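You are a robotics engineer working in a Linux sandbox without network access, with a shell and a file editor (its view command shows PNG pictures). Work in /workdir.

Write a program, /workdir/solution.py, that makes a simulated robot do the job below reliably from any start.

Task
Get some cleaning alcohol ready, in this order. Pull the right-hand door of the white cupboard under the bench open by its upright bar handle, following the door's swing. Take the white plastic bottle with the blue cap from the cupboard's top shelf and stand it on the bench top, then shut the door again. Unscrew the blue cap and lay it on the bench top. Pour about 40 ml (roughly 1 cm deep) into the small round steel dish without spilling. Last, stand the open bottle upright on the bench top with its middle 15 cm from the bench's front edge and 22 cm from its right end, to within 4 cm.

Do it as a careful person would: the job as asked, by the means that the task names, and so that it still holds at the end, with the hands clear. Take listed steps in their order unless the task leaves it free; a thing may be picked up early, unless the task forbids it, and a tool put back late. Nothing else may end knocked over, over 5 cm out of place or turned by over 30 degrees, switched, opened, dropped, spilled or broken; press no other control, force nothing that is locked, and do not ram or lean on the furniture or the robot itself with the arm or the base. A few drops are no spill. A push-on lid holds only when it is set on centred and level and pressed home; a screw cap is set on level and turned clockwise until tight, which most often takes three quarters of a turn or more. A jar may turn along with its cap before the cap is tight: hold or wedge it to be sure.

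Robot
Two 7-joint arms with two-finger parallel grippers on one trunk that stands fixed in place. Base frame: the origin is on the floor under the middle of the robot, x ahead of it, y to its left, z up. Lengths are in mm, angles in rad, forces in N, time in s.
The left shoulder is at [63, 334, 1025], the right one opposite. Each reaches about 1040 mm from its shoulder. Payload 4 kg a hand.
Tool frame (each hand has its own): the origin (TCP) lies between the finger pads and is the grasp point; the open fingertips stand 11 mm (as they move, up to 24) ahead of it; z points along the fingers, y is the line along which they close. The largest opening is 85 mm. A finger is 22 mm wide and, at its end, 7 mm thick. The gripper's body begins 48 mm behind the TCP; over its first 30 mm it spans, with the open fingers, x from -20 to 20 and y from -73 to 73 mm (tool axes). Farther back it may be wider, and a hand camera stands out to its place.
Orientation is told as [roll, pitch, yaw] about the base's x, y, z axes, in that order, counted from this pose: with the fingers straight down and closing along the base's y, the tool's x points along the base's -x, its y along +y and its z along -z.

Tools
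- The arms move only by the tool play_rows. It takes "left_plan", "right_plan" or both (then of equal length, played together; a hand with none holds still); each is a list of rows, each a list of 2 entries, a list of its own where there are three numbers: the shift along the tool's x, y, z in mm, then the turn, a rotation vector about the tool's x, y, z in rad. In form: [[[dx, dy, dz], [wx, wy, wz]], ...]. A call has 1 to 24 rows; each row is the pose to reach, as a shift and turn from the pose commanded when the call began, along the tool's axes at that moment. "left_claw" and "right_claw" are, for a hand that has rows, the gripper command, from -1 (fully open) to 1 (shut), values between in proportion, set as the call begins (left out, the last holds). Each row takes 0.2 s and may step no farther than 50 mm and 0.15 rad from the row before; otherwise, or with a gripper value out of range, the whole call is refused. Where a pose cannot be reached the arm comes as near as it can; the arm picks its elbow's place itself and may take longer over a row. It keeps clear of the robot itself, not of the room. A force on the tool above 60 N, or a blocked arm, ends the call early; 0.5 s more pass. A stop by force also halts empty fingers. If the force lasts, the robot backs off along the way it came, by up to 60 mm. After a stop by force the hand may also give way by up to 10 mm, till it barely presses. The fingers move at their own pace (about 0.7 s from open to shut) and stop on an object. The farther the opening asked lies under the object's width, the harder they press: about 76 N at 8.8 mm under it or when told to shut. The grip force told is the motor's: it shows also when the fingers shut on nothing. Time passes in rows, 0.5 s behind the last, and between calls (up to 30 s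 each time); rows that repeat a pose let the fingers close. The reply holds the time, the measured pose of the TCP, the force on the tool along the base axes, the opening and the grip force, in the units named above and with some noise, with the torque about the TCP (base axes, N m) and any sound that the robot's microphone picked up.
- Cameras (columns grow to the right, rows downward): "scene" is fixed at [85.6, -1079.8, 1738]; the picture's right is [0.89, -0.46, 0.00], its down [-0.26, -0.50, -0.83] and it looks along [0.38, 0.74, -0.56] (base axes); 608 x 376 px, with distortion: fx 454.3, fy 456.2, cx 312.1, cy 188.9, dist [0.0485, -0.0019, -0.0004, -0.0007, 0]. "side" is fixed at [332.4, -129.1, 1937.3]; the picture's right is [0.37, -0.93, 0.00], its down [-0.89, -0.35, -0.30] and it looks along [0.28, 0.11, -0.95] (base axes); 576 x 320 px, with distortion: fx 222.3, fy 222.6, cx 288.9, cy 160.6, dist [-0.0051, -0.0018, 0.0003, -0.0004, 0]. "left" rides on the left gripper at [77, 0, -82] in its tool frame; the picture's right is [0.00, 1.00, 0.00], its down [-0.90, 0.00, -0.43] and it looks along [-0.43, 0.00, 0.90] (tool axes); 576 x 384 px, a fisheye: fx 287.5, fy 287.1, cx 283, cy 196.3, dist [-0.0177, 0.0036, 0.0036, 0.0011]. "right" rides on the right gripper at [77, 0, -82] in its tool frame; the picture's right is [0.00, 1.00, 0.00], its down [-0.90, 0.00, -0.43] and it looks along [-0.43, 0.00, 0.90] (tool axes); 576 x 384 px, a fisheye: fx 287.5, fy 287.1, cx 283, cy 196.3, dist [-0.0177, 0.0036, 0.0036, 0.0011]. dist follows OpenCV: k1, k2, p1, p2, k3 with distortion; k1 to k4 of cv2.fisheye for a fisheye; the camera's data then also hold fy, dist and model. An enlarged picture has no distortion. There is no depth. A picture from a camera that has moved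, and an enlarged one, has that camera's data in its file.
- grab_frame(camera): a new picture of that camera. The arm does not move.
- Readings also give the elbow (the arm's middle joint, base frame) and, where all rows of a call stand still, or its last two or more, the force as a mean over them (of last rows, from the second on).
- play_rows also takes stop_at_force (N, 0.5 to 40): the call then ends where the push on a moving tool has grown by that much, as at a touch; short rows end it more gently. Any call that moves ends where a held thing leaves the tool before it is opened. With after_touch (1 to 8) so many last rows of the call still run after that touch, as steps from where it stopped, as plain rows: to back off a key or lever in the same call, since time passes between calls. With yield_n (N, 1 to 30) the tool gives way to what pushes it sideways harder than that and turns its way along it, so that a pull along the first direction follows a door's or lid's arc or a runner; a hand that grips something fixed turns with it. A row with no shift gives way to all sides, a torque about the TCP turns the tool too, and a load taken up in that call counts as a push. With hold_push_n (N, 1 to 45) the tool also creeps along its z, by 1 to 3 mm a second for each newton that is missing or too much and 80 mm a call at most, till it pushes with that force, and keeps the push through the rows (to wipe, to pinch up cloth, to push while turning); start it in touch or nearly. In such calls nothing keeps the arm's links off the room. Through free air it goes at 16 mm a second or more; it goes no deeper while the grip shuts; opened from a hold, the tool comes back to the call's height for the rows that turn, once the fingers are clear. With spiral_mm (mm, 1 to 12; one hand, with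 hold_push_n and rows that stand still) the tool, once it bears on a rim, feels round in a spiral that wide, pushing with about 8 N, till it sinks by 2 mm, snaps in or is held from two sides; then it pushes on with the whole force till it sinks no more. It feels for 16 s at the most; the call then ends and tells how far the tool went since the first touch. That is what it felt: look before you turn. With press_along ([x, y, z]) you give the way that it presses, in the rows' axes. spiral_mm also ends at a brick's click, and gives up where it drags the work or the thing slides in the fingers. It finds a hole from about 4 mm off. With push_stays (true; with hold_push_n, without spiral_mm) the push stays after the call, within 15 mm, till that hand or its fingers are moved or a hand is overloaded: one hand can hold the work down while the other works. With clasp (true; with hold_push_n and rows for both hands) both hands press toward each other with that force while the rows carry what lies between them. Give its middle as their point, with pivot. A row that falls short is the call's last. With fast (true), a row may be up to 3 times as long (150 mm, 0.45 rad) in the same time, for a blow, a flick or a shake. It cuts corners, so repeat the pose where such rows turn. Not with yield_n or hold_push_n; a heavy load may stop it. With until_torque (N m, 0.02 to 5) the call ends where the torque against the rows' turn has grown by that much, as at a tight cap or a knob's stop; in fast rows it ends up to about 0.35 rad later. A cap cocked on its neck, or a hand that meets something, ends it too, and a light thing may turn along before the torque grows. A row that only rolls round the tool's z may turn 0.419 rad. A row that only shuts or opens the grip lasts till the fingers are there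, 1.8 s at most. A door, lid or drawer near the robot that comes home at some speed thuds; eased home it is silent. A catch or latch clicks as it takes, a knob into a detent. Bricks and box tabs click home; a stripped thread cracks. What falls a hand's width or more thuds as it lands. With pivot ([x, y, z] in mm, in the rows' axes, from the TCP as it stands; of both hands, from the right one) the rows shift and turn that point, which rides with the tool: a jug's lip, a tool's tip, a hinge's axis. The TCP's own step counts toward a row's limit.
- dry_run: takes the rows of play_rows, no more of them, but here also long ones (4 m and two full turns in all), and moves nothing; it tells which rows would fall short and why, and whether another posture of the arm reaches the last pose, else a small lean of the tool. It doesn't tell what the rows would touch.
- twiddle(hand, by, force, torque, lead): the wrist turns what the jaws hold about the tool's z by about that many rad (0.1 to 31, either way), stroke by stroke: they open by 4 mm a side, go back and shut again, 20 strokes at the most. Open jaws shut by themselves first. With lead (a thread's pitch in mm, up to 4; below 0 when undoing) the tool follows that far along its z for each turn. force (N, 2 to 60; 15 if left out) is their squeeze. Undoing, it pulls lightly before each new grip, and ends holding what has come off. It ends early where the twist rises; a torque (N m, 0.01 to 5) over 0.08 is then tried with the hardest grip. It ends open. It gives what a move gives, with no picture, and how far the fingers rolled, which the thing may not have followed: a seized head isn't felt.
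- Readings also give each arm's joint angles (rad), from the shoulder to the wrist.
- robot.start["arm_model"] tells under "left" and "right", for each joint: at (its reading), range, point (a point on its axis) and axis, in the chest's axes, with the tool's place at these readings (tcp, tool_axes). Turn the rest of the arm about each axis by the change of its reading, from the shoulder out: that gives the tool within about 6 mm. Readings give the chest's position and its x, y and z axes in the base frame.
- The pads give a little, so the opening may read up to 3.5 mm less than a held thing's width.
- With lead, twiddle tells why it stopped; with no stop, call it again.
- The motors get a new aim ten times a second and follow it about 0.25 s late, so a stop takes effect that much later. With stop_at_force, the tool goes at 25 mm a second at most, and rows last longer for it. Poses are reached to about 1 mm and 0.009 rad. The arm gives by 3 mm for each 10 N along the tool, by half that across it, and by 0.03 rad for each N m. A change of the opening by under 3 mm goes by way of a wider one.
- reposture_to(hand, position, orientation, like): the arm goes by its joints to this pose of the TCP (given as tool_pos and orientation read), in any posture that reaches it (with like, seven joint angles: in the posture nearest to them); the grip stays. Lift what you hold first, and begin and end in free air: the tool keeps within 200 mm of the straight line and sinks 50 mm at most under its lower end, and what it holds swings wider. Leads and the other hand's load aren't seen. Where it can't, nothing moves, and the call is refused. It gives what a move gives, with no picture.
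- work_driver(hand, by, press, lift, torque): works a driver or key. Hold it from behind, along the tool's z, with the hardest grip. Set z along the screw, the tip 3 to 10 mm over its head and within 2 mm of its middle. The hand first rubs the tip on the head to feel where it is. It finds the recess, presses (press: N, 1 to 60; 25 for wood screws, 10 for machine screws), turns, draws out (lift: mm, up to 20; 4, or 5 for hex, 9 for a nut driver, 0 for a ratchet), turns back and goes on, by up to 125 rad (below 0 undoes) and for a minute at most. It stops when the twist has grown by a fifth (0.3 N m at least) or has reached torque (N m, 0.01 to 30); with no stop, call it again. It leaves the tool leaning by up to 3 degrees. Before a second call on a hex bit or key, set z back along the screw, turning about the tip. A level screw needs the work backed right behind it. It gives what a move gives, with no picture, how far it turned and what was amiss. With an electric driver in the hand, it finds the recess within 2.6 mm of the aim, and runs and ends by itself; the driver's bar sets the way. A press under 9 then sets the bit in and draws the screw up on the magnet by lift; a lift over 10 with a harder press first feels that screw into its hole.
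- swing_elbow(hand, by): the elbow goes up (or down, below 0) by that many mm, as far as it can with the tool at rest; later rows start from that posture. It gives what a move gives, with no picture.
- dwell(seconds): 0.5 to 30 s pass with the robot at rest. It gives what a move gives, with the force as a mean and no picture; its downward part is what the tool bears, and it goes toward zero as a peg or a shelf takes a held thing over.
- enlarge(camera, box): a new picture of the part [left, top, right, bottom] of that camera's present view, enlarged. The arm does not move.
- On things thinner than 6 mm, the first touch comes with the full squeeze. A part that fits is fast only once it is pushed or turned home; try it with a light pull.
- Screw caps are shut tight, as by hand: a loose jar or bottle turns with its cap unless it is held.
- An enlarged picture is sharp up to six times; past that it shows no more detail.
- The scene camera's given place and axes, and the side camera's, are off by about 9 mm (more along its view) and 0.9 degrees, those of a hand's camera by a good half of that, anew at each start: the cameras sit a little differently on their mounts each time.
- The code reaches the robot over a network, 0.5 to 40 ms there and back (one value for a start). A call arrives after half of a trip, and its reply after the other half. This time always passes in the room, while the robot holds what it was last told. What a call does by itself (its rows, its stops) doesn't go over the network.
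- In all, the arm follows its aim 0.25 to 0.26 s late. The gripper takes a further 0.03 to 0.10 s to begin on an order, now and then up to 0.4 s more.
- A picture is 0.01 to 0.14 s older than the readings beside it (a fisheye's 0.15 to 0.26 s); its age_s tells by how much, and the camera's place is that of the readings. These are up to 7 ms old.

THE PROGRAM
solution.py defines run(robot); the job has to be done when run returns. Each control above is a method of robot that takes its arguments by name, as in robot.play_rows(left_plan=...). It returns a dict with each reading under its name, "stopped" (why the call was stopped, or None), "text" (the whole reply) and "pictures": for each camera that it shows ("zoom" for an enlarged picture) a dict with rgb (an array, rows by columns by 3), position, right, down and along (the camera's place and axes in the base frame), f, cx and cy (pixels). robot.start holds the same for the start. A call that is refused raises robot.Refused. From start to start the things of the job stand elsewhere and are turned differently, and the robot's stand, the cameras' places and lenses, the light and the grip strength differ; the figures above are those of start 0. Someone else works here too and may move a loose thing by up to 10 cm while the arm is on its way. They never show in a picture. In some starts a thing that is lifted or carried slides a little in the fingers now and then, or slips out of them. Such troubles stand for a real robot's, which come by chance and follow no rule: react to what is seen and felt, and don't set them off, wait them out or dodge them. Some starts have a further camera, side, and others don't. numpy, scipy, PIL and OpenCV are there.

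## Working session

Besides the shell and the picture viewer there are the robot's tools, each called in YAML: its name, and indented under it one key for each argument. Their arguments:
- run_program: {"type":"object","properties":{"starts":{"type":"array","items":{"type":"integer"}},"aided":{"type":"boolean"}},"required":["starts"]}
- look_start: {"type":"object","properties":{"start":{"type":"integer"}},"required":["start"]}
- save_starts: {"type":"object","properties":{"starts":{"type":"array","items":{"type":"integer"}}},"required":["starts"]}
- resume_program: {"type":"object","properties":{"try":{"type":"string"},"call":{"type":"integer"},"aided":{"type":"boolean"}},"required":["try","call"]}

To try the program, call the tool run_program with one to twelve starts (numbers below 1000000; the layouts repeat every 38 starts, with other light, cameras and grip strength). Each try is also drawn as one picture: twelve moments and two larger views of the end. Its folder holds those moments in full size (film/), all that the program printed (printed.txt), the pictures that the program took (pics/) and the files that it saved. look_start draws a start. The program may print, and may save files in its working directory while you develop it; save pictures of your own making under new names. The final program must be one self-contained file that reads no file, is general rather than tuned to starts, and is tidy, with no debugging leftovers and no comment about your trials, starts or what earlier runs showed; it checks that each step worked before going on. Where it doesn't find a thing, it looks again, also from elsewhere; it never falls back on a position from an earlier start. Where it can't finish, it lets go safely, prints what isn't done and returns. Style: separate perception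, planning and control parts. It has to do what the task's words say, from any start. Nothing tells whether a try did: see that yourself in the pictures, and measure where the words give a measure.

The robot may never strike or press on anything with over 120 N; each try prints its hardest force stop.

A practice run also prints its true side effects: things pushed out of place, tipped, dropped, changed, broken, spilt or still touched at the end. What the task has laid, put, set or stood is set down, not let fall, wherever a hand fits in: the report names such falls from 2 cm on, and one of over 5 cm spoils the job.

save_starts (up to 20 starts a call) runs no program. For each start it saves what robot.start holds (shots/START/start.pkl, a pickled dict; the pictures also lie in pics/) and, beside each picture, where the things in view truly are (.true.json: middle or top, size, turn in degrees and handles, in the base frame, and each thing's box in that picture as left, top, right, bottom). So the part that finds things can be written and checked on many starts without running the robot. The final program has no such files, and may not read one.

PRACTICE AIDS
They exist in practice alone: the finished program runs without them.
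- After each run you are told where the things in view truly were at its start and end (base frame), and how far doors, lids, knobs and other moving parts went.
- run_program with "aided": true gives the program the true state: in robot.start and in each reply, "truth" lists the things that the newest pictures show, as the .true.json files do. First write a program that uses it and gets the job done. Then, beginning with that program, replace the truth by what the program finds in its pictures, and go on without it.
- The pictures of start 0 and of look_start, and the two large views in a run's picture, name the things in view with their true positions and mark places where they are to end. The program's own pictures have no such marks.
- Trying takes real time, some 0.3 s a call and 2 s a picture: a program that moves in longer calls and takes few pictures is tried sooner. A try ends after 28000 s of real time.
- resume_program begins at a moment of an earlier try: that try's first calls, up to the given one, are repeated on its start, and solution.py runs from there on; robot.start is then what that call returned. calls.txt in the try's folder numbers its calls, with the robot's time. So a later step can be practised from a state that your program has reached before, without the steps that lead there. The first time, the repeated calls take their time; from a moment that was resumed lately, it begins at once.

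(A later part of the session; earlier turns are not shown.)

```bash
cd /workdir && cat work/src/10_geometry.py work/src/20_workplace.py work/src/30_perception.py
```

```text
"""Fetch the cleaning alcohol from the cupboard, uncap it and pour some into the steel dish.

Parts: geometry, the workplace's dimensions, perception, planning, control, and the job's steps.
Lengths are in mm, angles in rad, forces in N. Poses are 4 x 4 matrices in the base frame.
"""
import warnings
from dataclasses import dataclass, replace
from itertools import product

import cv2
import numpy as np
from scipy import ndimage, optimize
from scipy.spatial.distance import cdist as distance_matrix
from scipy.spatial.transform import Rotation

# ======================================================================================
# Geometry
# ======================================================================================

DEG = np.pi / 180
UP = np.array([0.0, 0.0, 1.0])
FINGERS_DOWN = np.diag([-1.0, 1.0, -1.0])
HANDS = ("left", "right")


class Failure(Exception):
    """A step that cannot be completed."""


def other(hand):
    return "left" if hand == "right" else "right"


def norm(vectors):
    return np.linalg.norm(vectors, axis=-1)


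def unit(vectors):
    return vectors / norm(vectors)[..., None]


def shift(x=0.0, y=0.0, z=0.0):
    pose = np.eye(4)
    pose[:3, 3] = x, y, z
    return pose


def turn(x=0.0, y=0.0, z=0.0):
    """The pose that turns by the rotation vector (x, y, z)."""
    pose = np.eye(4)
    pose[:3, :3] = cv2.Rodrigues(np.array([x, y, z], float))[0]
    return pose


def invert(pose):
    return np.linalg.inv(pose)


def apply(pose, points):
    return np.asarray(points, float) @ pose[:3, :3].T + pose[:3, 3]


def rotation_vector(matrices):
    return Rotation.from_matrix(matrices[..., :3, :3]).as_rotvec()


def gap(first, second):
    """Distance and angle between poses."""
    angle = norm(rotation_vector(first[..., :3, :3].swapaxes(-1, -2) @ second[..., :3, :3]))
    return norm(first[..., :3, 3] - second[..., :3, 3]), angle


def between(first, second, step, angle_step):
    """Evenly spaced poses after `first` up to `second`; both may be stacks of poses."""
    distance, angle = gap(first, second)
    count = max(1, int(np.ceil(max(np.max(distance) / step, np.max(angle) / angle_step))))
    swing = rotation_vector(first[..., :3, :3].swapaxes(-1, -2) @ second[..., :3, :3])
    poses = []
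    for share in np.arange(1, count + 1) / count:
        pose = first + share * (second - first)
        pose[..., :3, :3] = first[..., :3, :3] @ Rotation.from_rotvec(share * swing).as_matrix()
        poses.append(pose)
    return poses


def pointing(position, heading, dip, roll=0.0):
    """Tool pose with the fingers along `heading`, `dip` below level, and the camera on top."""
    level = np.array([[0, 0, 1, 0], [0, -1, 0, 0], [1, 0, 0, 0], [0, 0, 0, 1.0]])
    return shift(*position) @ turn(z=heading) @ turn(y=dip) @ level @ turn(z=roll)


def pose_from_reading(position, orientation):
    pose = shift(*position)
    pose[:3, :3] = Rotation.from_euler("xyz", orientation).as_matrix() @ FINGERS_DOWN
    return pose


def orientation_of(pose):
    with warnings.catch_warnings():
        warnings.simplefilter("ignore")  # level fingers are a harmless gimbal lock
        return Rotation.from_matrix(pose[:3, :3] @ FINGERS_DOWN).as_euler("xyz")


def spaced(start, end, step):
    """Values after `start` up to `end`, at most `step` apart."""
    count = max(1, int(np.ceil(np.max(np.abs(np.subtract(end, start))) / step)))
    return np.linspace(start, end, count + 1)[1:]


# ======================================================================================
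# The workplace. The bench frame lies on the floor under the bench top's front right
# corner: x runs to the back of the bench, y along its front edge to the left, z up.
# ======================================================================================

BENCH_TOP, BENCH_UNDERSIDE = 940.0, 908.0
HINGE = (60.0, 47.0, 0.0)
DOOR_WIDTH = 297.0
HANDLE = (-38.0, 252.0, 782.0)  # middle of the bar, from the hinge
SHELF_TOP = 537.0
BOTTLE_RADIUS = 26.0


class Room:
    """What is known of the workplace just now."""

    def __init__(self, bench):
        self.bench = bench
        self.door = 0.0
        self.things = {}

    def door_frame(self, angle):
        return self.bench @ shift(*HINGE) @ turn(z=angle)

    def boxes(self, door=None):
        leaf = self.door_frame(self.door if door is None else door)
        return [("top", Box(self.bench, (0, 0, BENCH_UNDERSIDE), (800, 3000, BENCH_TOP))),
                ("tools", Box(self.bench, (290, 0, BENCH_TOP), (800, 3000, 1040))),
                ("back", Box(self.bench, (450, 0, BENCH_TOP), (800, 3000, 1300))),
                ("side", Box(self.bench, (40, 0, 0), (800, 66, BENCH_UNDERSIDE))),
                ("fronts", Box(self.bench, (60, 345, 0), (800, 3000, BENCH_UNDERSIDE))),
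                ("fronts", Box(self.bench, (15, 384, 0), (60, 3000, 860))),
                ("shelf", Box(self.bench, (78, 0, 0), (800, 700, SHELF_TOP))),
                ("stock", Box(self.bench, (125, 322, SHELF_TOP), (800, 700, 582))),
                ("stock", Box(self.bench, (350, 0, SHELF_TOP), (800, 700, 630))),
                ("wall", Box(self.bench, (-2000, -1500, 0), (800, -1000, 2500))),
                ("door", Box(leaf, (0, 0, 140), (18, DOOR_WIDTH, 906))),
                ("handle", Box(leaf, (-44, 246, 705), (0, 258, 860)))] + list(self.things.items())


# ======================================================================================
# Perception
# ======================================================================================

class View:
    """A picture with its camera. Pixels that show no part of the room are NaN in `colour`."""

    def __init__(self, picture, mount=np.eye(4), hulls=()):
        stated = shift(*picture["position"])
        stated[:3, :3] = np.array([picture["right"], picture["down"], picture["along"]]).T
        self.stated, self.pose = stated, stated @ mount
        self.matrix = np.array([[picture["f"], 0, picture["cx"]],
                                [0, picture.get("fy", picture["f"]), picture["cy"]], [0, 0, 1.0]])
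        self.distortion = np.array(picture.get("dist", np.zeros(5)), float)
        self.fisheye = picture.get("model") == "fisheye"
        self.rgb = np.asarray(picture["rgb"], np.float32)
        self.colour = np.log(self.rgb + 12)
        self.colour[self.covered(hulls)] = np.nan
        self.grey = self.colour.mean(2)

    @property
    def position(self):
        return self.pose[:3, 3]

    def rays(self, pixels):
        undistort = cv2.fisheye.undistortPoints if self.fisheye else cv2.undistortPoints
        flat = undistort(np.array(pixels, float).reshape(-1, 1, 2), self.matrix, self.distortion)[:, 0]
        return unit(np.c_[flat, np.ones(len(flat))]) @ self.pose[:3, :3].T

    def covered(self, hulls):
        """Mask of the pixels beyond the lens's circle or behind the robot's hull spheres."""
        height, width = self.rgb.shape[:2]
        rows, columns = np.mgrid[2:height:4, 2:width:4]
        rays = self.rays(np.dstack([columns, rows]))
        mask = rays @ self.pose[:3, 2] < np.cos(59 * DEG)
        for centres, radii in hulls:
            offsets = centres - self.position
            outside = norm(offsets) > radii
            tangents = np.sqrt(norm(offsets[outside]) ** 2 - radii[outside] ** 2)
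            mask |= (rays @ offsets[outside].T > tangents).any(1)
        return cv2.resize(mask.reshape(rows.shape).astype(np.uint8), (width, height)) > 0

    def project(self, points):
        x, y, z = np.moveaxis((points - self.position) @ self.pose[:3, :3], -1, 0)
        if self.fisheye:
            radius = np.hypot(x, y) + 1e-9
            angle = np.arctan2(radius, z)
            scale = angle * np.polyval([*self.distortion[::-1], 1], angle ** 2) / radius
            x, y = x * scale, y * scale
        else:
            k1, k2, p1, p2, k3 = self.distortion
            depth = np.maximum(z, 0.45 * np.hypot(x, y) + 1e-9)
            x, y = x / depth, y / depth
            square = x * x + y * y
            scale = np.polyval([k3, k2, k1, 1], square) + 2 * p1 * y + 2 * p2 * x
            x, y = x * scale + p2 * square, y * scale + p1 * square
        return np.stack([x, y], -1) * np.diag(self.matrix)[:2] + self.matrix[:2, 2]

    def sample(self, image, points):
        """The image's values at a two-dimensional array of points; NaN where they aren't seen."""
        return cv2.remap(image, self.project(points).astype(np.float32), None, cv2.INTER_LINEAR,
                         borderMode=cv2.BORDER_CONSTANT, borderValue=(np.nan,) * 3)

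    def meet(self, pixels, height):
        """Where the pixels' rays meet the level plane at that height."""
        rays = self.rays(pixels)
        return self.position + rays * ((height - self.position[2]) / rays[:, 2:])


def lattice(frame, xs, ys, zs):
    """A grid of points in a frame; one of the three coordinates is a single value."""
    return apply(frame, np.stack(np.meshgrid(xs, ys, zs, indexing="ij"), -1).squeeze())


def blur(image, sigma):
    """Gaussian smoothing that leaves out, and keeps, the NaN pixels."""
    seen = np.isfinite(image)
    total = cv2.GaussianBlur(np.nan_to_num(image), (0, 0), sigma)
    return np.where(seen, total / (cv2.GaussianBlur(seen.astype(np.float32), (0, 0), sigma) + 1e-6), np.nan)


def small_motion(values):
    """The pose given by three shifts in mm and three turns in hundredths of a radian."""
    return shift(*values[:3]) @ turn(*np.divide(values[3:6], 100))


def find_bench(views):
    """The bench frame, roughly: the corner that encloses most of what looks like its dark blue top."""
    cell, depth, length = 15.0, 40, 70
    ticks = np.arange(-2100, 2100, cell)
    evidence = np.zeros((len(ticks), len(ticks)), np.float32)
    for view in views:
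        smooth = blur(view.colour, 1.5)
        white = np.nanmean(smooth[view.grey >= np.nanpercentile(view.grey, 75)], axis=0)
        relative = smooth - white
        bluish = np.clip((relative[..., 2] - relative[..., 0] - 0.2) / 0.15, 0, 1)
        bright = np.clip((relative.mean(2) + 0.55) / 0.2, 0, 1)
        vote = (bluish * (1 - bright) - bright).astype(np.float32)
        evidence += np.nan_to_num(view.sample(vote, lattice(np.eye(4), ticks, ticks, BENCH_TOP)))
    best, bench = 0.25 * depth * length, None
    for heading in np.arange(-90, 91, 1.5) * DEG:
        cells = (lattice(turn(z=heading), ticks, ticks, 0)[..., 1::-1] - ticks[0]) / cell
        turned = cv2.remap(evidence, cells.astype(np.float32), None, cv2.INTER_LINEAR)
        inside = cv2.boxFilter(turned, -1, (length, depth), anchor=(0, 0), normalize=False)
        around = cv2.boxFilter(turned, -1, (length + 8, depth + 8), anchor=(8, 8), normalize=False) - inside
        score = inside - 2 * around
        if score.max() > best:
            row, column = np.unravel_index(score.argmax(), score.shape)
            best, bench = score.max(), turn(z=heading) @ shift(ticks[row], ticks[column])
    return bench


def fit_bench_edges(views, bench, reach):
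    """The bench frame fitted to the top's front and right edges, sought within `reach`; or None."""
    across, along = np.linspace(-reach, reach, 121), np.arange(20, 620, 2.0)
    found = []
    for view, axis in product(views, (0, 1)):
        from_outside = apply(invert(bench), view.position)[axis] < 0
        height = BENCH_UNDERSIDE if from_outside else BENCH_TOP
        strip = lattice(bench, along, across, height) if axis else lattice(bench, across, along, height).swapaxes(0, 1)
        profiles = np.exp(view.sample(view.grey, strip)).reshape(-1, 10, len(across)).mean(1)
        drops = np.nan_to_num(-ndimage.gaussian_filter1d(profiles, 2, order=1))
        for place, profile, drop in zip(along.reshape(-1, 10).mean(1), profiles, drops):
            edge = 15 + drop[15:-15].argmax()
            if profile[edge - 15:edge].mean() > 1.35 * profile[edge:edge + 15].mean():
                found.append((axis, place, across[edge]))
    if not found:
        return None
    axis, place, offset = np.array(found).T
    design = np.c_[1 - axis, axis, (2 * axis - 1) * place / 100]
    fit = optimize.least_squares(lambda x: design @ x - offset, np.zeros(3), loss="soft_l1", f_scale=0.5)
    agreeing = axis[np.abs(fit.fun) < reach / 8]
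    if (agreeing == 0).sum() < 10 or (agreeing == 1).sum() < 4:
        return None
    return bench @ shift(*fit.x[:2]) @ turn(z=fit.x[2] / 100)
```

```bash
cd /workdir && cat work/src/40_planning.py work/src/50_control.py
```

```text
# ======================================================================================
# Planning: arms, obstacles, postures and routes
# ======================================================================================

class ArmModel:
    """Kinematics and a sphere hull of one arm. Joint angles come as stacks, one row a posture."""

    def __init__(self, model, chest):
        self.reference = np.array(model["at"])
        self.low, self.high = np.array(model["range"]).T
        self.points = apply(chest, model["point"])
        self.axes = unit(np.array(model["axis"])) @ chest[:3, :3].T
        tool = shift(*model["tcp"])
        tool[:3, :3] = np.array(model["tool_axes"]).T
        self.tool = chest @ tool
        self.skew = np.array([np.cross(np.eye(3), axis) for axis in self.axes])
        self.shoulder = self.points[1]

    def forward(self, joints):
        """Tool poses, and a point on and the direction of each joint's axis."""
        change = (joints - self.reference)[:, :, None, None]
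        turns = np.eye(3) + np.sin(change) * self.skew + (1 - np.cos(change)) * (self.skew @ self.skew)
        points, axes = np.empty((2, len(joints), 7, 3))
        rotation, offset = np.eye(3), np.zeros(3)
        for i in range(7):
            points[:, i] = rotation @ self.points[i] + offset
            axes[:, i] = rotation @ self.axes[i]
            rotation = rotation @ turns[:, i]
            offset = points[:, i] - rotation @ self.points[i]
        motion = np.tile(np.eye(4), (len(joints), 1, 1))
        motion[:, :3, :3], motion[:, :3, 3] = rotation, offset
        return motion @ self.tool, points, axes

    def solve(self, joints, targets, rounds):
        """Move to the targets by least joint motion, as the arm itself does in rows.

        Returns the joints, whether each target was reached, and the distance from a singularity.
        """
        for remaining in range(rounds, -1, -1):
            tool, points, axes = self.forward(joints)
            twist = np.cross(tool[:, :3, :3], targets[:, :3, :3], axis=1).sum(2) / 2
            facing = np.sum(tool[:, :3, :3] * targets[:, :3, :3], axis=(1, 2)) > 1
            twist[~facing] /= norm(twist[~facing])[:, None] + 1e-9
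            error = np.hstack([(targets[:, :3, 3] - tool[:, :3, 3]) / 300, twist])
            jacobian = np.dstack([np.cross(axes, tool[:, None, :3, 3] - points) / 300, axes])
            square = jacobian.swapaxes(1, 2) @ jacobian
            if remaining:
                step = (jacobian @ np.linalg.solve(square + 1e-3 * np.eye(6), error[..., None]))[..., 0]
                joints = joints + step / np.maximum(1, np.abs(step).max(1) / 0.6)[:, None]
        return joints, norm(error) < 0.01, np.sqrt(np.abs(np.linalg.eigvalsh(square)[:, 0]))

    def joint_room(self, joints):
        return np.minimum(joints - self.low, self.high - joints).min(1)

    def hull(self, joints, opening, load=None):
        """Centres and radii of spheres round the arm (generously), the hand and a held bottle."""
        tool, points, _ = self.forward(joints)
        links = [(1, 3, 0.25, 70), (1, 3, 0.45, 65), (1, 3, 0.65, 65), (1, 3, 0.82, 72), (1, 3, 1, 88),
                 (3, 5, 0.25, 68), (3, 5, 0.5, 58), (3, 5, 0.75, 62), (3, 5, 1, 76),
                 (5, 6, 0.35, 58), (5, 6, 0.7, 52)]
        arm = np.stack([points[:, a] + share * (points[:, b] - points[:, a]) for a, b, share, _ in links], 1)
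        hand = [(0, 0, -95, 43), (0, 0, -140, 45), (80, 0, -92, 28), (-48, 0, -105, 26)]
        for side in (-1, 1):
            hand += [(55, 25 * side, -160, 30), (0, side * (opening / 2 + 3), 6, 13),
                     (0, side * (opening / 2 + 9), -22, 16), (0, side * (opening / 4 + 29), -60, 26)]
        if load is not None:
            hand += [(*apply(load, (0, 0, height)), BOTTLE_RADIUS) for height in (26, 60, 94, 128)]
        hand = np.array(hand)
        carried = hand[:, :3] @ tool[:, :3, :3].swapaxes(1, 2) + tool[:, None, :3, 3]
        return np.hstack([arm, carried]), np.r_[[link[3] for link in links], hand[:, 3]]


@dataclass
class Box:
    """An obstacle: two opposite corners in some frame."""
    frame: np.ndarray
    low: tuple
    high: tuple

    def distance(self, points):
        local = (points - self.frame[:3, 3]) @ self.frame[:3, :3]
        outside = np.maximum(np.maximum(self.low - local, local - self.high), 0)
        return np.sqrt(np.einsum("...i,...i", outside, outside))


ROBOT_STAND = [Box(np.eye(4), (-115, -465, 700), (172, 465, 745)),  # plate
               Box(np.eye(4), (-115, -120, 0), (130, 120, 700)),  # column
               Box(np.eye(4), (-105, -35, 745), (-35, 35, 1400)),  # mast
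               Box(np.eye(4), (-140, -85, 1370), (40, 85, 1580))]  # head


@dataclass
class Stop:
    """A tool pose on a stroke, with the state of things on the straight way to it."""
    pose: np.ndarray
    opening: float = 85.0
    load: np.ndarray = None  # the held bottle's foot in the tool frame
    door: float = None  # the door's angle where it differs from the present one
    ignore: tuple = ()  # obstacles that are meant to be touched


@dataclass
class Stroke:
    """One way of doing a step: a hand and the straight moves that it makes."""
    hand: str
    stops: list
    cost: float = 0.0
    details: object = None
    joints: np.ndarray = None  # the posture to begin in, once chosen
    margin: float = 0.0  # 1 is ample room to obstacles, joint limits and singularities; 0 is none


class Planner:
    """Chooses among strokes, and finds routes through free air between postures."""

    def __init__(self, arms, room):
        self.arms, self.room = arms, room
        self.random = np.random.default_rng(0)

    def clearance(self, hand, joints, stop):
        """Least distance of each posture from the room, the stand and the other arm."""
        model, second = self.arms[hand].model, self.arms[other(hand)]
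        centres, radii = model.hull(joints, stop.opening, stop.load)
        boxes = [box for name, box in self.room.boxes(stop.door) if name not in stop.ignore]
        free = np.min([box.distance(centres) for box in boxes + ROBOT_STAND], axis=0) - radii
        for arm, first in ((model, 6), (second.model, 0)):
            base = Box(shift(*arm.shoulder), (0, 0, -300), (0, 0, 0))
            free[:, first:] = np.minimum(free, base.distance(centres) - radii - 75)[:, first:]
        if "other arm" not in stop.ignore:
            others, sizes = second.model.hull(second.joints[None], second.width, second.load)
            apart = distance_matrix(centres.reshape(-1, 3), others[0]) - sizes
            free = np.minimum(free, apart.min(1).reshape(free.shape) - radii - 10)
        return free.min(1)

    def margin(self, hand, joints, stop, agility):
        room = self.arms[hand].model.joint_room(joints)
        return np.minimum.reduce([self.clearance(hand, joints, stop) / 20, (room - 0.04) / 0.3,
                                  (agility - 0.04) / 0.1, np.ones(len(joints))])

    def postures(self, hand, targets, tries):
        """Postures that reach the targets, found from random seeds, and the target of each."""
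        model = self.arms[hand].model
        index = np.repeat(np.arange(len(targets)), tries)
        seeds = self.random.uniform(model.low, model.high, (len(index), 7))
        seeds[::3] = self.arms[hand].joints + self.random.normal(0, 0.4, seeds[::3].shape)
        joints, reached, _ = model.solve(seeds, targets[index], 25)
        return ((joints + np.pi) % (2 * np.pi) - np.pi)[reached], index[reached]

    def follow(self, strokes, joints, index):
        """Play like-shaped strokes through from the given postures; gives each one's least margin."""
        hand = strokes[0].hand
        model = self.arms[hand].model
        margins, joints = np.ones(len(joints)), joints.copy()
        before = np.array([stroke.stops[0].pose for stroke in strokes])
        for number, stop in enumerate(strokes[0].stops):
            after = np.array([stroke.stops[number].pose for stroke in strokes])
            for poses in between(before, after, 35, 0.15):
                live = np.flatnonzero(margins > 0)
                if not len(live):
                    return margins
                joints[live], reached, agility = model.solve(joints[live], poses[index[live]], 3)
                margins[live] = np.minimum(margins[live], reached * self.margin(hand, joints[live], stop, agility))
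            before = after
        return margins

    def rank(self, strokes, tries=48):
        """The feasible pairs of stroke and starting posture, the best first."""
        ranked = []
        for hand in HANDS:
            own = [stroke for stroke in strokes if stroke.hand == hand]
            if own:
                joints, index = self.postures(hand, np.array([stroke.stops[0].pose for stroke in own]), tries)
                for posture, number, margin in zip(joints, index, self.follow(own, joints, index)):
                    if margin > 0:
                        merit = margin - own[number].cost - 0.03 * norm(posture - self.arms[hand].joints)
                        ranked.append((merit, replace(own[number], joints=posture, margin=margin)))
        return [stroke for _, stroke in sorted(ranked, key=lambda pair: -pair[0])]

    def route(self, hand, goal, stop):
        """Postures that lead from the present one to `goal` by clear straight lines in joint space."""
        model, start = self.arms[hand].model, self.arms[hand].joints
        ends = np.array([start, goal])
        room_at_ends = self.clearance(hand, ends, stop)

        def is_clear(joints):
            apart = np.abs(joints[:, None] - ends).max(2)
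            wanted = np.minimum((room_at_ends - 3 + 40 * apart).min(1), 30)
            return self.clearance(hand, joints, stop) > wanted

        def grow(tree, towards):
            nearest = min(tree, key=lambda branch: norm(branch[-1] - towards))
            steps = spaced(nearest[-1], towards, 0.04)
            clear = int(np.cumprod(is_clear(steps)).sum())
            if clear:
                tree.append(nearest + [steps[clear - 1 if clear == len(steps) else clear // 2]])
            return clear == len(steps)

        forth, back = [[start]], [[goal]]
        for attempt in range(300):
            first, second = (forth, back) if attempt % 2 else (back, forth)
            if grow(second, first[-1][-1]):
                break
            near = start + self.random.random() * (goal - start) + self.random.normal(0, 0.4 + attempt / 150, 7)
            grow(second, np.clip(near, model.low + 0.15, model.high - 0.15))
        else:
            return None
        corners = forth[-1] + back[-1][-2::-1]
        rest = np.vstack([spaced(a, b, 0.2) for a, b in zip(corners, corners[1:])])
        route = [start]
        while len(rest):
            last = next((i for i in range(len(rest) - 1, 0, -1) if is_clear(spaced(route[-1], rest[i], 0.04)).all()), 0)
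            route.append(rest[last])
            rest = rest[last + 1:]
        return route


# ======================================================================================
# Control
# ======================================================================================

class Link:
    """The connection to the robot; keeps the newest readings."""

    def __init__(self, robot):
        self.robot = robot
        self.readings = dict(robot.start)

    def call(self, name, **arguments):
        reply = getattr(self.robot, name)(**arguments)
        self.readings.update(reply)
        return reply

    def picture(self, camera):
        return View(self.call("grab_frame", camera=camera)["pictures"][camera])


class Arm:
    """Moves one hand."""

    def __init__(self, link, hand):
        self.link, self.hand = link, hand
        chest = shift(*link.readings["chest position"])
        chest[:3, :3] = np.array(link.readings["chest axes"]).T
        self.model = ArmModel(link.readings["arm_model"][hand], chest)
        self.aim = self.pose  # the commanded pose, from which rows are counted
        self.load = None  # the held bottle's foot in the tool frame

    def reading(self, name):
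        return np.array(self.link.readings[f"{self.hand}_{name}"], float)

    @property
    def pose(self):
        return pose_from_reading(self.reading("tool_pos"), self.reading("orientation"))

    @property
    def joints(self):
        return self.reading("joint angles")

    @property
    def width(self):
        return float(self.reading("width"))

    def play(self, poses, **options):
        """Play one row for each pose; gives the reason if the robot stopped early."""
        for first in range(0, len(poses), 24):
            part = poses[first:first + 24]
            steps = invert(self.aim) @ np.array(part)
            rows = [[step[:3, 3].tolist(), rotation_vector(step).tolist()] for step in steps]
            stopped = self.link.call("play_rows", **{f"{self.hand}_plan": rows}, **options)["stopped"]
            astray = gap(self.pose, part[-1])[0] > 12
            self.aim = self.pose if stopped or astray or "yield_n" in options else part[-1]
            if stopped or (astray and "yield_n" not in options):
                return stopped or "the hand fell short"
        return None

    def move(self, *poses, step=30.0, angle_step=0.1, **options):
        """Go straight through the poses; gives the reason if the robot stopped early."""
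        rows = [self.aim]
        for pose in poses:
            rows += between(rows[-1], pose, step, angle_step)
        return self.play(rows[1:], **options)

    def grip(self, opening):
        self.play([self.aim] * 2, **{f"{self.hand}_claw": float(np.clip(1 - 2 * opening / 85, -1, 1))})
        return self.width

    def travel(self, route, piece=0.7):
        """Follow a route by the joints, in pieces short enough to stay close to it."""
        for start, end in zip(route, route[1:]):
            for joints in spaced(start, end, piece):
                pose = self.model.forward(joints[None])[0][0]
                try:
                    stopped = self.link.call("reposture_to", hand=self.hand, position=pose[:3, 3].tolist(),
                                             orientation=orientation_of(pose).tolist(), like=joints.tolist())["stopped"]
                except self.link.robot.Refused as refusal:
                    if piece < 0.05:
                        raise Failure(f"the {self.hand} arm cannot go on: {refusal}") from refusal
                    self.travel([self.joints, joints], piece / 2.5)
                    continue
                self.aim = self.pose if stopped else pose
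                if stopped:
                    raise Failure(stopped)
```

```bash
cd /workdir; cat work/dev.py work/e2.py work/e3.py work/e5.py work/fake.py work/layouts.py work/cam.py work/mont.py; cat /tmp/t.py; ls runs
```

```text
# ---- development only ----
import time as _time, pickle as _pickle
np.set_printoptions(suppress=True, precision=2, linewidth=200)
TRUTH={}; _N=[0]; _T0=_time.time()
def _note(r):
    for x in r.get('truth') or []: TRUTH[x['name']]=x
_call=Link.call
def call(self,name,**a):
    _N[0]+=1; t=_time.time()
    try: r=_call(self,name,**a)
    except self.robot.Refused as e:
        _N[0]-=1; print('   #REFUSED',name,e,np.round(a.get('like',0),2),np.round(a.get('position',0))); raise
    _note(r)
    h=a.get('hand') or ('left' if 'left_plan' in a else 'right' if 'right_plan' in a else None)
    s=f"   #{_N[0]} t={self.readings['t']} [{_time.time()-_T0:.0f}] {name} "
    o={k:(round(v,2) if isinstance(v,float) else v) for k,v in a.items() if k not in('left_plan','right_plan','hand','position','orientation','like')}
    if o: s+=str(o)+' '
    if h and h+'_tool_pos' in r:
        s+=f"{h[0].upper()} {r[h+'_tool_pos']} F{r[h+'_contact_force']} T{r[h+'_ft_torque']} w{r[h+'_width']}/{r[h+'_grip_force']} q{np.array(r[h+'_joint angles']).round(2).tolist()}"
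        if 'like' in a: s+=' dq%.2f'%np.abs(np.array(a['like'])-r[h+'_joint angles']).max()
    ex=[l for l in r['text'].split('\n') if (not l.startswith(('t:','left_','right_','chest','left joints','right joints','stops so far','taken')) or (name=='dwell' and 'mean' in l))]
    print(s,' | '.join(ex))
    return r
Link.call=call
def run(robot):
    _note(robot.start); link=Link(robot); arms={h:Arm(link,h) for h in HANDS}
    d=TRUTH['right bench cupboard door']; a=(TRUTH['repair bench']['yaw']+90)*DEG
    room=Room(shift(*d['pivot'][:2],0)@turn(z=a)@shift(-60,-47,0)); P=Planner(arms,room); B=room.bench
    def begin(S):
        for s in P.rank(S)[:10]:
            A=arms[s.hand]; t=_time.time(); r=P.route(s.hand,s.joints,Stop(None,A.width,A.load))
            print('begin',s.hand,s.details,round(s.margin,2),s.joints,r and len(r),round(_time.time()-t,1))
            if r: A.travel(r); return s,A
        raise Failure('no stroke')
    def look(h):
        link.call('dwell',seconds=0.5); link.call('grab_frame',camera=h)
    def park(h):
        sg=1 if h=='left' else -1
        begin([Stroke(h,[Stop(pointing((250,sg*620,1250),sg*hd*DEG,80*DEG,r))]) for hd in (30,60,90) for r in (0,np.pi)])
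    def swing(A0,A1):
        def mk(hand,roll,dip,h0,h1):
            ig=('handle',)
            def at(a): return room.door_frame(a*DEG)@pointing(HANDLE,np.interp(a,[A0,A1],[h0,h1])*DEG,dip*DEG,roll)@shift(z=-4)
            st=[Stop(at(A0)@shift(z=-70),40,door=A0*DEG,ignore=ig),Stop(at(A0),40,door=A0*DEG,ignore=ig)]+[Stop(at(a),12,door=a*DEG,ignore=ig) for a in spaced(A0,A1,3)]+[Stop(at(A1)@shift(z=-60),35,door=A1*DEG,ignore=ig)]
            return Stroke(hand,st,details=(round(roll),dip,h0,h1))
        s,A=begin([mk(hand,r,d,h0,h0+dh) for hand,r,d,h0,dh in product(HANDS,(0,np.pi),(10,30,50,60),(-30,-15,0,15,30,45),(0,-25))])
        A.grip(45); look(s.hand); A.move(s.stops[1].pose,step=12); A.grip(6)
        A.move(*[x.pose for x in s.stops[2:-1]],step=7); A.grip(35); A.move(s.stops[-1].pose,step=15)
        room.door=A1*DEG; look(s.hand); print(TRUTH['right bench cupboard door'])
        return s.hand
    s,A=begin([Stroke(h,[Stop(B@pointing((60,350,1250),hd*DEG,55*DEG))]) for h in HANDS for hd in(-30,0,30)]); look(s.hand)
    park('left'); park('right')
    park(swing(0,35)); park(swing(35,95))
    s,A=begin([Stroke(h,[Stop(B@pointing(p,hd*DEG,dp*DEG)) for p,dp in(((-60,220,700),0),((20,215,740),20))]) for h in HANDS for hd in(-30,-15,0,15)])
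    A.grip(85); look(s.hand); A.move(s.stops[1].pose); look(s.hand)
    link.call('enlarge',camera=s.hand,box=[140,30,430,300])
    for t in TRUTH.values():
        if 'centre' in t: print(t['name'],apply(invert(B),t['centre']).round(),t.get('size'),t.get('yaw'),t.get('foot_top_z'))
def run(robot):
    try: main(robot)
    except Exception:
        import traceback; print(traceback.format_exc())
    print(' '*1500)
def main(robot):
    _note(robot.start); link=Link(robot); arms={h:Arm(link,h) for h in HANDS}
    d=TRUTH['right bench cupboard door']; a=(TRUTH['repair bench']['yaw']+90)*DEG
    room=Room(shift(*d['pivot'][:2],0)@turn(z=a)@shift(-60,-47,0)); P=Planner(arms,room); B=room.bench
    def begin(S):
        for s in P.rank(S)[:10]:
            A=arms[s.hand]; t=_time.time(); r=P.route(s.hand,s.joints,Stop(None,A.width,A.load))
            print('begin',s.hand,s.details,round(s.margin,2),s.joints,r and len(r),round(_time.time()-t,1))
            if r: A.travel(r); return s,A
        raise Failure('no stroke')
    def look(h):
        link.call('dwell',seconds=0.5); link.call('grab_frame',camera=h)
    def park(h):
        sg=1 if h=='left' else -1
        begin([Stroke(h,[Stop(pointing((250,sg*620,1250),sg*hd*DEG,80*DEG,r))]) for hd in (30,60,90) for r in (0,np.pi)])
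    def swing(A0,A1):
        def mk(hand,roll,dip,h0,h1):
            ig=('handle',)
            def at(a): return room.door_frame(a*DEG)@pointing(HANDLE,np.interp(a,[A0,A1],[h0,h1])*DEG,dip*DEG,roll)@shift(z=-4)
            st=[Stop(at(A0)@shift(z=-70),40,door=A0*DEG,ignore=ig),Stop(at(A0),40,door=A0*DEG,ignore=ig)]+[Stop(at(a),12,door=a*DEG,ignore=ig) for a in spaced(A0,A1,3)]+[Stop(at(A1)@shift(z=-60),35,door=A1*DEG,ignore=ig)]
            return Stroke(hand,st,details=(round(roll),dip,h0,h1))
        s,A=begin([mk(hand,r,d,h0,h0+dh) for hand,r,d,h0,dh in product(HANDS,(0,np.pi),(10,30,50,60),(-30,-15,0,15,30,45),(0,-25))])
        A.grip(45); look(s.hand); A.move(s.stops[1].pose,step=12); A.grip(6)
        A.move(*[x.pose for x in s.stops[2:-1]],step=7); A.grip(35); A.move(s.stops[-1].pose,step=15)
        room.door=A1*DEG; look(s.hand); print(TRUTH['right bench cupboard door'])
        return s.hand

    def pos(n): return apply(invert(B),TRUTH[n]['centre'])
    def show():
        for n in('alcohol bottle','lid','steel dish'): print(TRUTH.get(n))
    park('left'); park('right')
    park(swing(0,35)); park(swing(35,95))
    s,A=begin([Stroke(h,[Stop(B@pointing(p,hd*DEG,dp*DEG)) for p in((40,215,700),(155,220,620))]) for h in HANDS for hd in(-30,-15,0,15) for dp in(20,30)])
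    A.grip(85); look(s.hand); show(); u,v,_=pos('alcohol bottle'); print('BOTTLE',u,v)
    room.things['bottle']=Box(B@shift(u,v,537),(-24,-24,0),(24,24,152))
    def mk(hand,dip,hd):
        g=B@pointing((u,v,537+66),hd*DEG,dip*DEG)@shift(z=-3); load=invert(g)@B@shift(u,v,537); ig=('bottle','shelf')
        return Stroke(hand,[Stop(g@shift(z=-70)),Stop(g,ignore=ig[:1]),Stop(shift(z=30)@g,52,load,ignore=ig),Stop(B@pointing((60,230,690),hd*DEG,dip*DEG),52,load,ignore=ig[:1])],details=(dip,hd))
    s,A=begin([mk(*a) for a in product([s.hand],(10,20,30),(-40,-30,-20,-10,0,10,20))]); h=s.hand
    look(h); A.move(s.stops[1].pose,step=12); look(h); A.grip(46); A.load=s.stops[2].load; del room.things['bottle']
    A.move(s.stops[2].pose,step=8); look(h); A.move(s.stops[3].pose,step=20); show()
    du,dv,_=pos('steel dish'); room.things['dish']=Box(B@shift(du,dv,940),(-40,-40,0),(40,40,32))
    su,sv=80,(300 if abs(dv-300)>140 else dv-150 if dv>300 else dv+150)
    def mk(hd):
        g=B@shift(su,sv,940)@turn(z=hd*DEG)@invert(A.load)
        return Stroke(h,[Stop(shift(z=60)@g,52,A.load),Stop(g,52),Stop(g@shift(z=-80))],details=hd)
    s,A=begin([mk(hd) for hd in range(-60,61,15)]); look(h)
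    A.move(shift(z=15)@s.stops[1].pose,step=12); A.move(shift(z=-10)@s.stops[1].pose,step=2,stop_at_force=4); A.grip(85); A.load=None; A.move(s.stops[2].pose,step=15); look(h); show()
    su,sv,_=pos('alcohol bottle'); room.things['bottle']=Box(B@shift(su,sv,940),(-24,-24,0),(24,24,152))
    park(h); park(swing(95,35)); park(swing(35,0))
    def tipped(hd,side,th,load):
        z=max(1012,940+15+148*np.cos(th)+14*np.sin(th)+30*np.cos(th)**2)
        az=(hd+side)*DEG
        return B@shift(du,dv,z)@turn(z=az)@shift(-8)@turn(y=th)@shift(-12,0,-148)@turn(z=-side*DEG)@invert(load)
    def mk(hand,dip,hd,dh,side):
        foot=B@shift(su,sv,940)@turn(z=hd*DEG); g=foot@pointing((0,0,66),0,dip*DEG)@shift(z=-3); load=invert(g)@foot; ig=('bottle',)
        return Stroke(hand,[Stop(g@shift(z=-70)),Stop(g,ignore=ig),Stop(shift(z=50)@g,52,ignore=ig)]+[Stop(tipped(hd+dh,side,t*DEG,load),52,load,ignore=ig) for t in (0,30,60,80,100)],details=(dip,hd,dh,side))
    s,A=begin([mk(*a) for a in product(HANDS,(8,),range(-60,61,20),(-20,0,20),(-90,-70,70,90))]); h=s.hand; hold=s
    A.grip(85); look(h); A.move(s.stops[1].pose,step=12); look(h); A.grip(45); look(h); del room.things['bottle']; A.load=hold.stops[-1].load
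    cu,cv_,cz=pos('lid'); ig=('other arm',)
    s,C=begin([Stroke(other(h),[Stop(B@pointing((cu,cv_,cz+90),hd*DEG,90*DEG),60),Stop(B@pointing((cu,cv_,cz+14),hd*DEG,90*DEG),50,ignore=ig)],details=hd) for hd in(hold.details[1]+90,hold.details[1]-90)])
    C.grip(55); look(s.hand); C.move(s.stops[1].pose,step=10); look(s.hand); look(h); link.call('grab_frame',camera='scene')
    C.grip(27); link.call('dwell',seconds=1)
    for i in range(3):
        r=link.call('twiddle',hand=s.hand,by=-12,force=40,lead=-3); print(r['text'].split('chest axes')[1]); look(h); show()
        if C.reading('grip_force')>5: break
    C.move(shift(z=50)@C.aim,step=5); look(h); show()
    C.move(shift(*B[:3,:3]@(30,-130,0))@C.aim); C.move(shift(z=-165)@C.aim,step=15); C.move(shift(z=-50)@C.aim,step=2,stop_at_force=4); C.grip(50); C.move(shift(z=100)@C.aim); look(s.hand); show()
    park(s.hand)
    _,hd,dh,side=hold.details
    try: begin([Stroke(s.hand,[Stop(B@pointing((du,dv,960),a*DEG,d*DEG)@turn(y=0.44)@shift(-77,0,-200))]) for a in((hd+side+180+k) for k in(-60,-30,0,30,60)) for d in(40,55)])
    except Failure: pass
    A.move(hold.stops[2].pose,step=10); link.call('dwell',seconds=30)
    A.move(*[tipped(hd+dh,side,t*DEG,A.load) for t in (0,10,20,30,40,50)],step=15,angle_step=.05); link.call('dwell',seconds=30); look(h); look(other(h)); show()
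    for t in range(58,90,3):
        A.move(tipped(hd+dh,side,t*DEG,A.load),angle_step=.01); print('TILT',t); link.call('dwell',seconds=15); link.call('grab_frame',camera=h); link.call('grab_frame',camera=other(h)); show()
    A.move(*[tipped(hd+dh,side,t*DEG,A.load) for t in (70,60,50)],step=15,angle_step=.05); link.call('dwell',seconds=30)
    A.move(*[tipped(hd+dh,side,t*DEG,A.load) for t in (40,20,0)],step=15,angle_step=.05); link.call('dwell',seconds=30)
def run(robot):
    try: main(robot)
    except Exception:
        import traceback; print(traceback.format_exc())
    print(' '*1500)
def main(robot):
    _note(robot.start); link=Link(robot); arms={h:Arm(link,h) for h in HANDS}
    for c in('scene','side','left'): link.call('grab_frame',camera=c)
    d=TRUTH['right bench cupboard door']; a=(TRUTH['repair bench']['yaw']+90)*DEG
    room=Room(shift(*d['pivot'][:2],0)@turn(z=a)@shift(-60,-47,0)); P=Planner(arms,room); B=room.bench
    def begin(S):
        for s in P.rank(S)[:10]:
            A=arms[s.hand]; t=_time.time(); r=P.route(s.hand,s.joints,Stop(None,A.width,A.load))
            print('begin',s.hand,s.details,round(s.margin,2),s.joints,r and len(r),round(_time.time()-t,1))
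            if r: A.travel(r); return s,A
        raise Failure('no stroke')
    def look(h):
        link.call('dwell',seconds=0.5); link.call('grab_frame',camera=h)
    def park(h):
        sg=1 if h=='left' else -1
        begin([Stroke(h,[Stop(pointing((250,sg*620,1250),sg*hd*DEG,80*DEG,r))]) for hd in (30,60,90) for r in (0,np.pi)])
    def swing(A0,A1):
        def mk(hand,roll,dip,h0,h1):
            ig=('handle',)
            def at(a): return room.door_frame(a*DEG)@pointing(HANDLE,np.interp(a,[A0,A1],[h0,h1])*DEG,dip*DEG,roll)@shift(z=-4)
            st=[Stop(at(A0)@shift(z=-70),40,door=A0*DEG,ignore=ig),Stop(at(A0),40,door=A0*DEG,ignore=ig)]+[Stop(at(a),12,door=a*DEG,ignore=ig) for a in spaced(A0,A1,3)]+[Stop(at(A1)@shift(z=-60),35,door=A1*DEG,ignore=ig)]
            return Stroke(hand,st,details=(round(roll),dip,h0,h1))
        s,A=begin([mk(hand,r,d,h0,h0+dh) for hand,r,d,h0,dh in product(HANDS,(0,np.pi),(10,30,50,60),(-30,-15,0,15,30,45),(0,-25))])
        A.grip(45); look(s.hand); A.move(s.stops[1].pose,step=12); A.grip(6)
        A.move(*[x.pose for x in s.stops[2:-1]],step=7); A.grip(35); A.move(s.stops[-1].pose,step=15)
        room.door=A1*DEG; look(s.hand); print(TRUTH['right bench cupboard door'])
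        return s.hand

    def pos(n): return apply(invert(B),TRUTH[n]['centre'])
    def show():
        for n in('alcohol bottle','lid','steel dish'): print(TRUTH.get(n))
    def tipped(hd,side,th,load):
        z=max(1012,940+15+148*np.cos(th)+14*np.sin(th)+30*np.cos(th)**2)
        az=(hd+side)*DEG
        return B@shift(du,dv,z)@turn(z=az)@shift(-8)@turn(y=th)@shift(-12,0,-148)@turn(z=-side*DEG)@invert(load)
    h='left'; A=arms[h]; du,dv,_=pos('steel dish'); su,sv,_=pos('alcohol bottle'); room.things['dish']=Box(B@shift(du,dv,940),(-40,-40,0),(40,40,32))
    hd=np.arctan2(A.pose[1,2],A.pose[0,2])/DEG; foot=B@shift(su,sv,940)@turn(z=hd*DEG); A.load=invert(A.pose)@foot; g0=A.pose; print(hd)
    az=25*DEG; f2=B@shift(su,sv,953)@turn(z=az)@turn(y=-12*DEG)@turn(z=hd*DEG-az)
    A.move(shift(z=15)@g0,f2@invert(A.load),step=5,angle_step=.04); ig=('other arm',)
    s,C=begin([Stroke(other(h),[Stop(f2@pointing((0,0,144+55),x*DEG,90*DEG),60,ignore=ig),Stop(f2@pointing((0,0,144+16),x*DEG,90*DEG),50,ignore=ig)],details=x) for x in(90,-90)])
    C.grip(55); look(s.hand); C.move(s.stops[1].pose,step=10); look(s.hand); look(h); link.call('grab_frame',camera='scene')
    C.grip(27); link.call('dwell',seconds=1)
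    for i in range(3):
        r=link.call('twiddle',hand=s.hand,by=-12,force=40,lead=-3); print(r['text'].split('chest axes')[1]); look(h); show()
        if C.reading('grip_force')>5: break
    C.move(C.aim@shift(z=-40),step=5); look(h); show()
    C.move(shift(*B[:3,:3]@(10,-150,0))@C.aim); C.move(shift(z=-160)@C.aim,step=15); C.move(shift(z=-50)@C.aim,step=2,stop_at_force=4); C.grip(50); C.move(shift(z=100)@C.aim); look(s.hand); show()
    park(s.hand)
    dh=0; side=-70
    try: begin([Stroke(s.hand,[Stop(B@pointing((du,dv,960),a*DEG,d*DEG)@turn(y=0.44)@shift(-77,0,-200))]) for a in((hd+side+180+k) for k in(-60,-30,0,30,60)) for d in(40,55)])
    except Failure: pass
    A.move(shift(z=50)@g0,step=10,angle_step=.04); link.call('dwell',seconds=30)
    A.move(*[tipped(hd+dh,side,t*DEG,A.load) for t in (0,10,20,30,40,50)],step=15,angle_step=.05); link.call('dwell',seconds=30); look(h); look(other(h)); show()
    for t in range(58,90,3):
        A.move(tipped(hd+dh,side,t*DEG,A.load),angle_step=.01); print('TILT',t); link.call('dwell',seconds=15); link.call('grab_frame',camera=h); link.call('grab_frame',camera=other(h)); show()
    A.move(*[tipped(hd+dh,side,t*DEG,A.load) for t in (70,60,50)],step=15,angle_step=.05); link.call('dwell',seconds=30)
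    A.move(*[tipped(hd+dh,side,t*DEG,A.load) for t in (40,20,0)],step=15,angle_step=.05); link.call('dwell',seconds=30)
import sys,glob,time; sys.path.insert(0,'/workdir/work')
for f in sorted(glob.glob('/workdir/work/src/*.py')): exec(compile(open(f).read(),f,'exec'))
import layouts
L=layouts.load()
class FA:
    def __init__(s,st,h):
        ch=shift(*st['chest position']); s.model=ArmModel(st['arm_model'][h],ch); s.joints=np.array(st[h+'_joint angles']); s.width=85; s.load=None
def true_bench(T):
    d=T['right bench cupboard door']; a=(T['repair bench']['yaw']+90)*DEG
    return shift(*d['pivot'][:2],0)@turn(z=a)@shift(-60,-47,0)
def stands():
    seen={}
    for i,(s,T) in L.items():
        B=true_bench(T); k=(round(B[0,3]/10),round(B[1,3]/10),round(B[1,0],1))
        seen.setdefault(k,i)
    return [seen[k] for k in sorted(seen)]
def setup(i):
    s,T=L[i]; room=Room(true_bench(T)); arms={h:FA(s,h) for h in HANDS}; return room,arms,Planner(arms,room)
import json,pickle,sys,glob,numpy as np
def load():
  out={}
  for i in sorted(int(p.split('/')[-1]) for p in glob.glob('/workdir/shots/*')):
    s=pickle.load(open(f'/workdir/shots/{i}/start.pkl','rb'))
    T={}
    for c in s['pictures']:
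        for t in json.load(open(f'/workdir/shots/{i}/pics/000_{c}.true.json'))['things']: T[t['name']]=t
    out[i]=(s,T)
  return out
if __name__=='__main__':
  for i,(s,T) in load().items():
    b=T['repair bench']; d=T['right bench cupboard door']; a=np.radians(b['yaw']+90)
    R=np.array([[np.cos(a),-np.sin(a)],[np.sin(a),np.cos(a)]])
    p=np.array(d['pivot'][:2]); di=T.get('steel dish')
    print(i,len(s['pictures']),'yaw',b['yaw']+90,'piv',d['pivot'],'h',(R.T@(np.array(d['handles'][0][:2])-p)).round(),'now',d['now'],'dish',di and di['centre'],di and (R.T@(np.array(di['centre'][:2])-p)+[60,47]).round(), di and di['size'],[k for k in T if k not in ('repair bench','steel dish','right bench cupboard door')], s['pictures']['scene']['position'],s['pictures']['left']['f'],s['pictures']['left']['rgb'].shape, s['pictures']['left'].get('model'))
import numpy as np, cv2, json
class Cam:
    def __init__(s,d):
        s.p=np.array(d['position'],float); s.R=np.c_[d['right'],d['down'],d['along']].astype(float)
        s.K=np.array([[d['f'],0,d['cx']],[0,d.get('fy',d['f']),d['cy']],[0,0,1.]]); s.fish=d.get('model')=='fisheye'
        s.D=np.array(d.get('dist',[0,0,0,0,0]),float); s.rgb=d.get('rgb')
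    def proj(s,X):
        Y=(np.atleast_2d(X)-s.p)@s.R
        if s.fish:
            r=np.hypot(Y[:,0],Y[:,1]); th=np.arctan2(r,Y[:,2]); k=s.D
            td=th*(1+k[0]*th**2+k[1]*th**4+k[2]*th**6+k[3]*th**8); xy=Y[:,:2]*(td/np.maximum(r,1e-9))[:,None]
            return xy*[s.K[0,0],s.K[1,1]]+s.K[:2,2]
        o=cv2.projectPoints(Y,np.zeros(3),np.zeros(3),s.K,s.D)[0][:,0]; o[(Y[:,2]<1)|(np.hypot(Y[:,0],Y[:,1])>2*Y[:,2])]=np.nan
        return o
    def ray(s,uv):
        uv=np.array(uv,float).reshape(-1,1,2)
        xy=(cv2.fisheye.undistortPoints(uv,s.K,s.D) if s.fish else cv2.undistortPoints(uv,s.K,s.D))[:,0]
        d=np.c_[xy,np.ones(len(xy))]@s.R.T; return d/np.linalg.norm(d,axis=1)[:,None]
    def hit(s,uv,v,ax=2):
        d=s.ray(uv); return s.p+d*((v-s.p[ax])/d[:,ax])[:,None]
def loadcam(f):
    f=f.replace('.png','').replace('.json',''); d=json.load(open(f+'.json')); d['rgb']=cv2.imread(f+'.png')[:,:,::-1].copy(); return Cam(d)
def tri(obs):
    A=np.zeros((3,3));b=np.zeros(3)
    for c,uv in obs:
        d=c.ray(uv)[0];M=np.eye(3)-np.outer(d,d);A+=M;b+=M@c.p
    return np.linalg.solve(A,b)
def line(im,c,a,b,col=(0,255,255),sc=1):
    P=c.proj(np.linspace(a,b,30)); P=P[np.isfinite(P).all(1)&(np.abs(P)<3000).all(1)]
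    if len(P)>1: cv2.polylines(im,[(((P+.5)*sc-.5)*16).astype(np.int32)],False,col,1,cv2.LINE_AA,4)
def box(im,c,lo,hi,col=(0,255,255),sc=1,T=lambda x:x):
    import itertools
    C=list(itertools.product((0,1),repeat=3)); B=np.array([lo,hi],float)
    for a,b in itertools.combinations(C,2):
        if sum(x!=y for x,y in zip(a,b))==1: line(im,c,T(B[a,range(3)]),T(B[b,range(3)]),col,sc)
import sys, cv2, numpy as np
def mont(files, out, cols=3, w=608, h=384):
    ims=[]
    for f in files:
        im=cv2.imread(f) if isinstance(f,str) else f
        s=min(w/im.shape[1],h/im.shape[0])
        im=cv2.resize(im,None,fx=s,fy=s,interpolation=cv2.INTER_AREA if s<1 else cv2.INTER_CUBIC)
        c=np.zeros((h,w,3),np.uint8); c[:min(h,im.shape[0]),:min(w,im.shape[1])]=im[:h,:w]
        if isinstance(f,str): cv2.putText(c,f[-32:],(3,12),0,0.45,(0,255,255),1)
        ims.append(c)
    while len(ims)%cols: ims.append(np.zeros((h,w,3),np.uint8))
    cv2.imwrite(out,np.vstack([np.hstack(ims[i:i+cols]) for i in range(0,len(ims),cols)]))
if __name__=='__main__':
    mont(sys.argv[5:],sys.argv[1],int(sys.argv[2]),int(sys.argv[3]),int(sys.argv[4]))
exec(open('/workdir/work/fake.py').read())
np.set_printoptions(suppress=True,precision=1)
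def err(B,T):
    if B is None: return None
    D=invert(T)@B; return np.array([D[0,3],D[1,3],np.arctan2(D[1,0],D[0,0])/DEG]).round(1).tolist()
for i,(s,T) in L.items():
    room,arms,P=setup(i); H=[(c[0],r) for c,r in (a.model.hull(a.joints[None],85) for a in arms.values())]
    t=time.time(); V={c:View(p,hulls=H) for c,p in s['pictures'].items()}; out=[]
    for cams in (V,('scene','left','right')):
        vs=[V[c] for c in cams]; B=find_bench(vs); out+=[err(B,room.bench),B is not None and err(fit_bench_edges(vs,B,80),room.bench)]
    print(i,*out,round(time.time()-t,1))
003_start38
004_start0
005_start0
005_start2
005_start6
005_start8
006_start0
006_start12
006_start5
007_start5
008_start5
009_start5
010_start12
```

```bash
cd /workdir && python3 work/mont.py work/m.png 2 608 384 start0/pics/000_scene.png start0/pics/000_side.png start0/pics/000_left.png start0/pics/000_right.png
```

```text
(no output)
```

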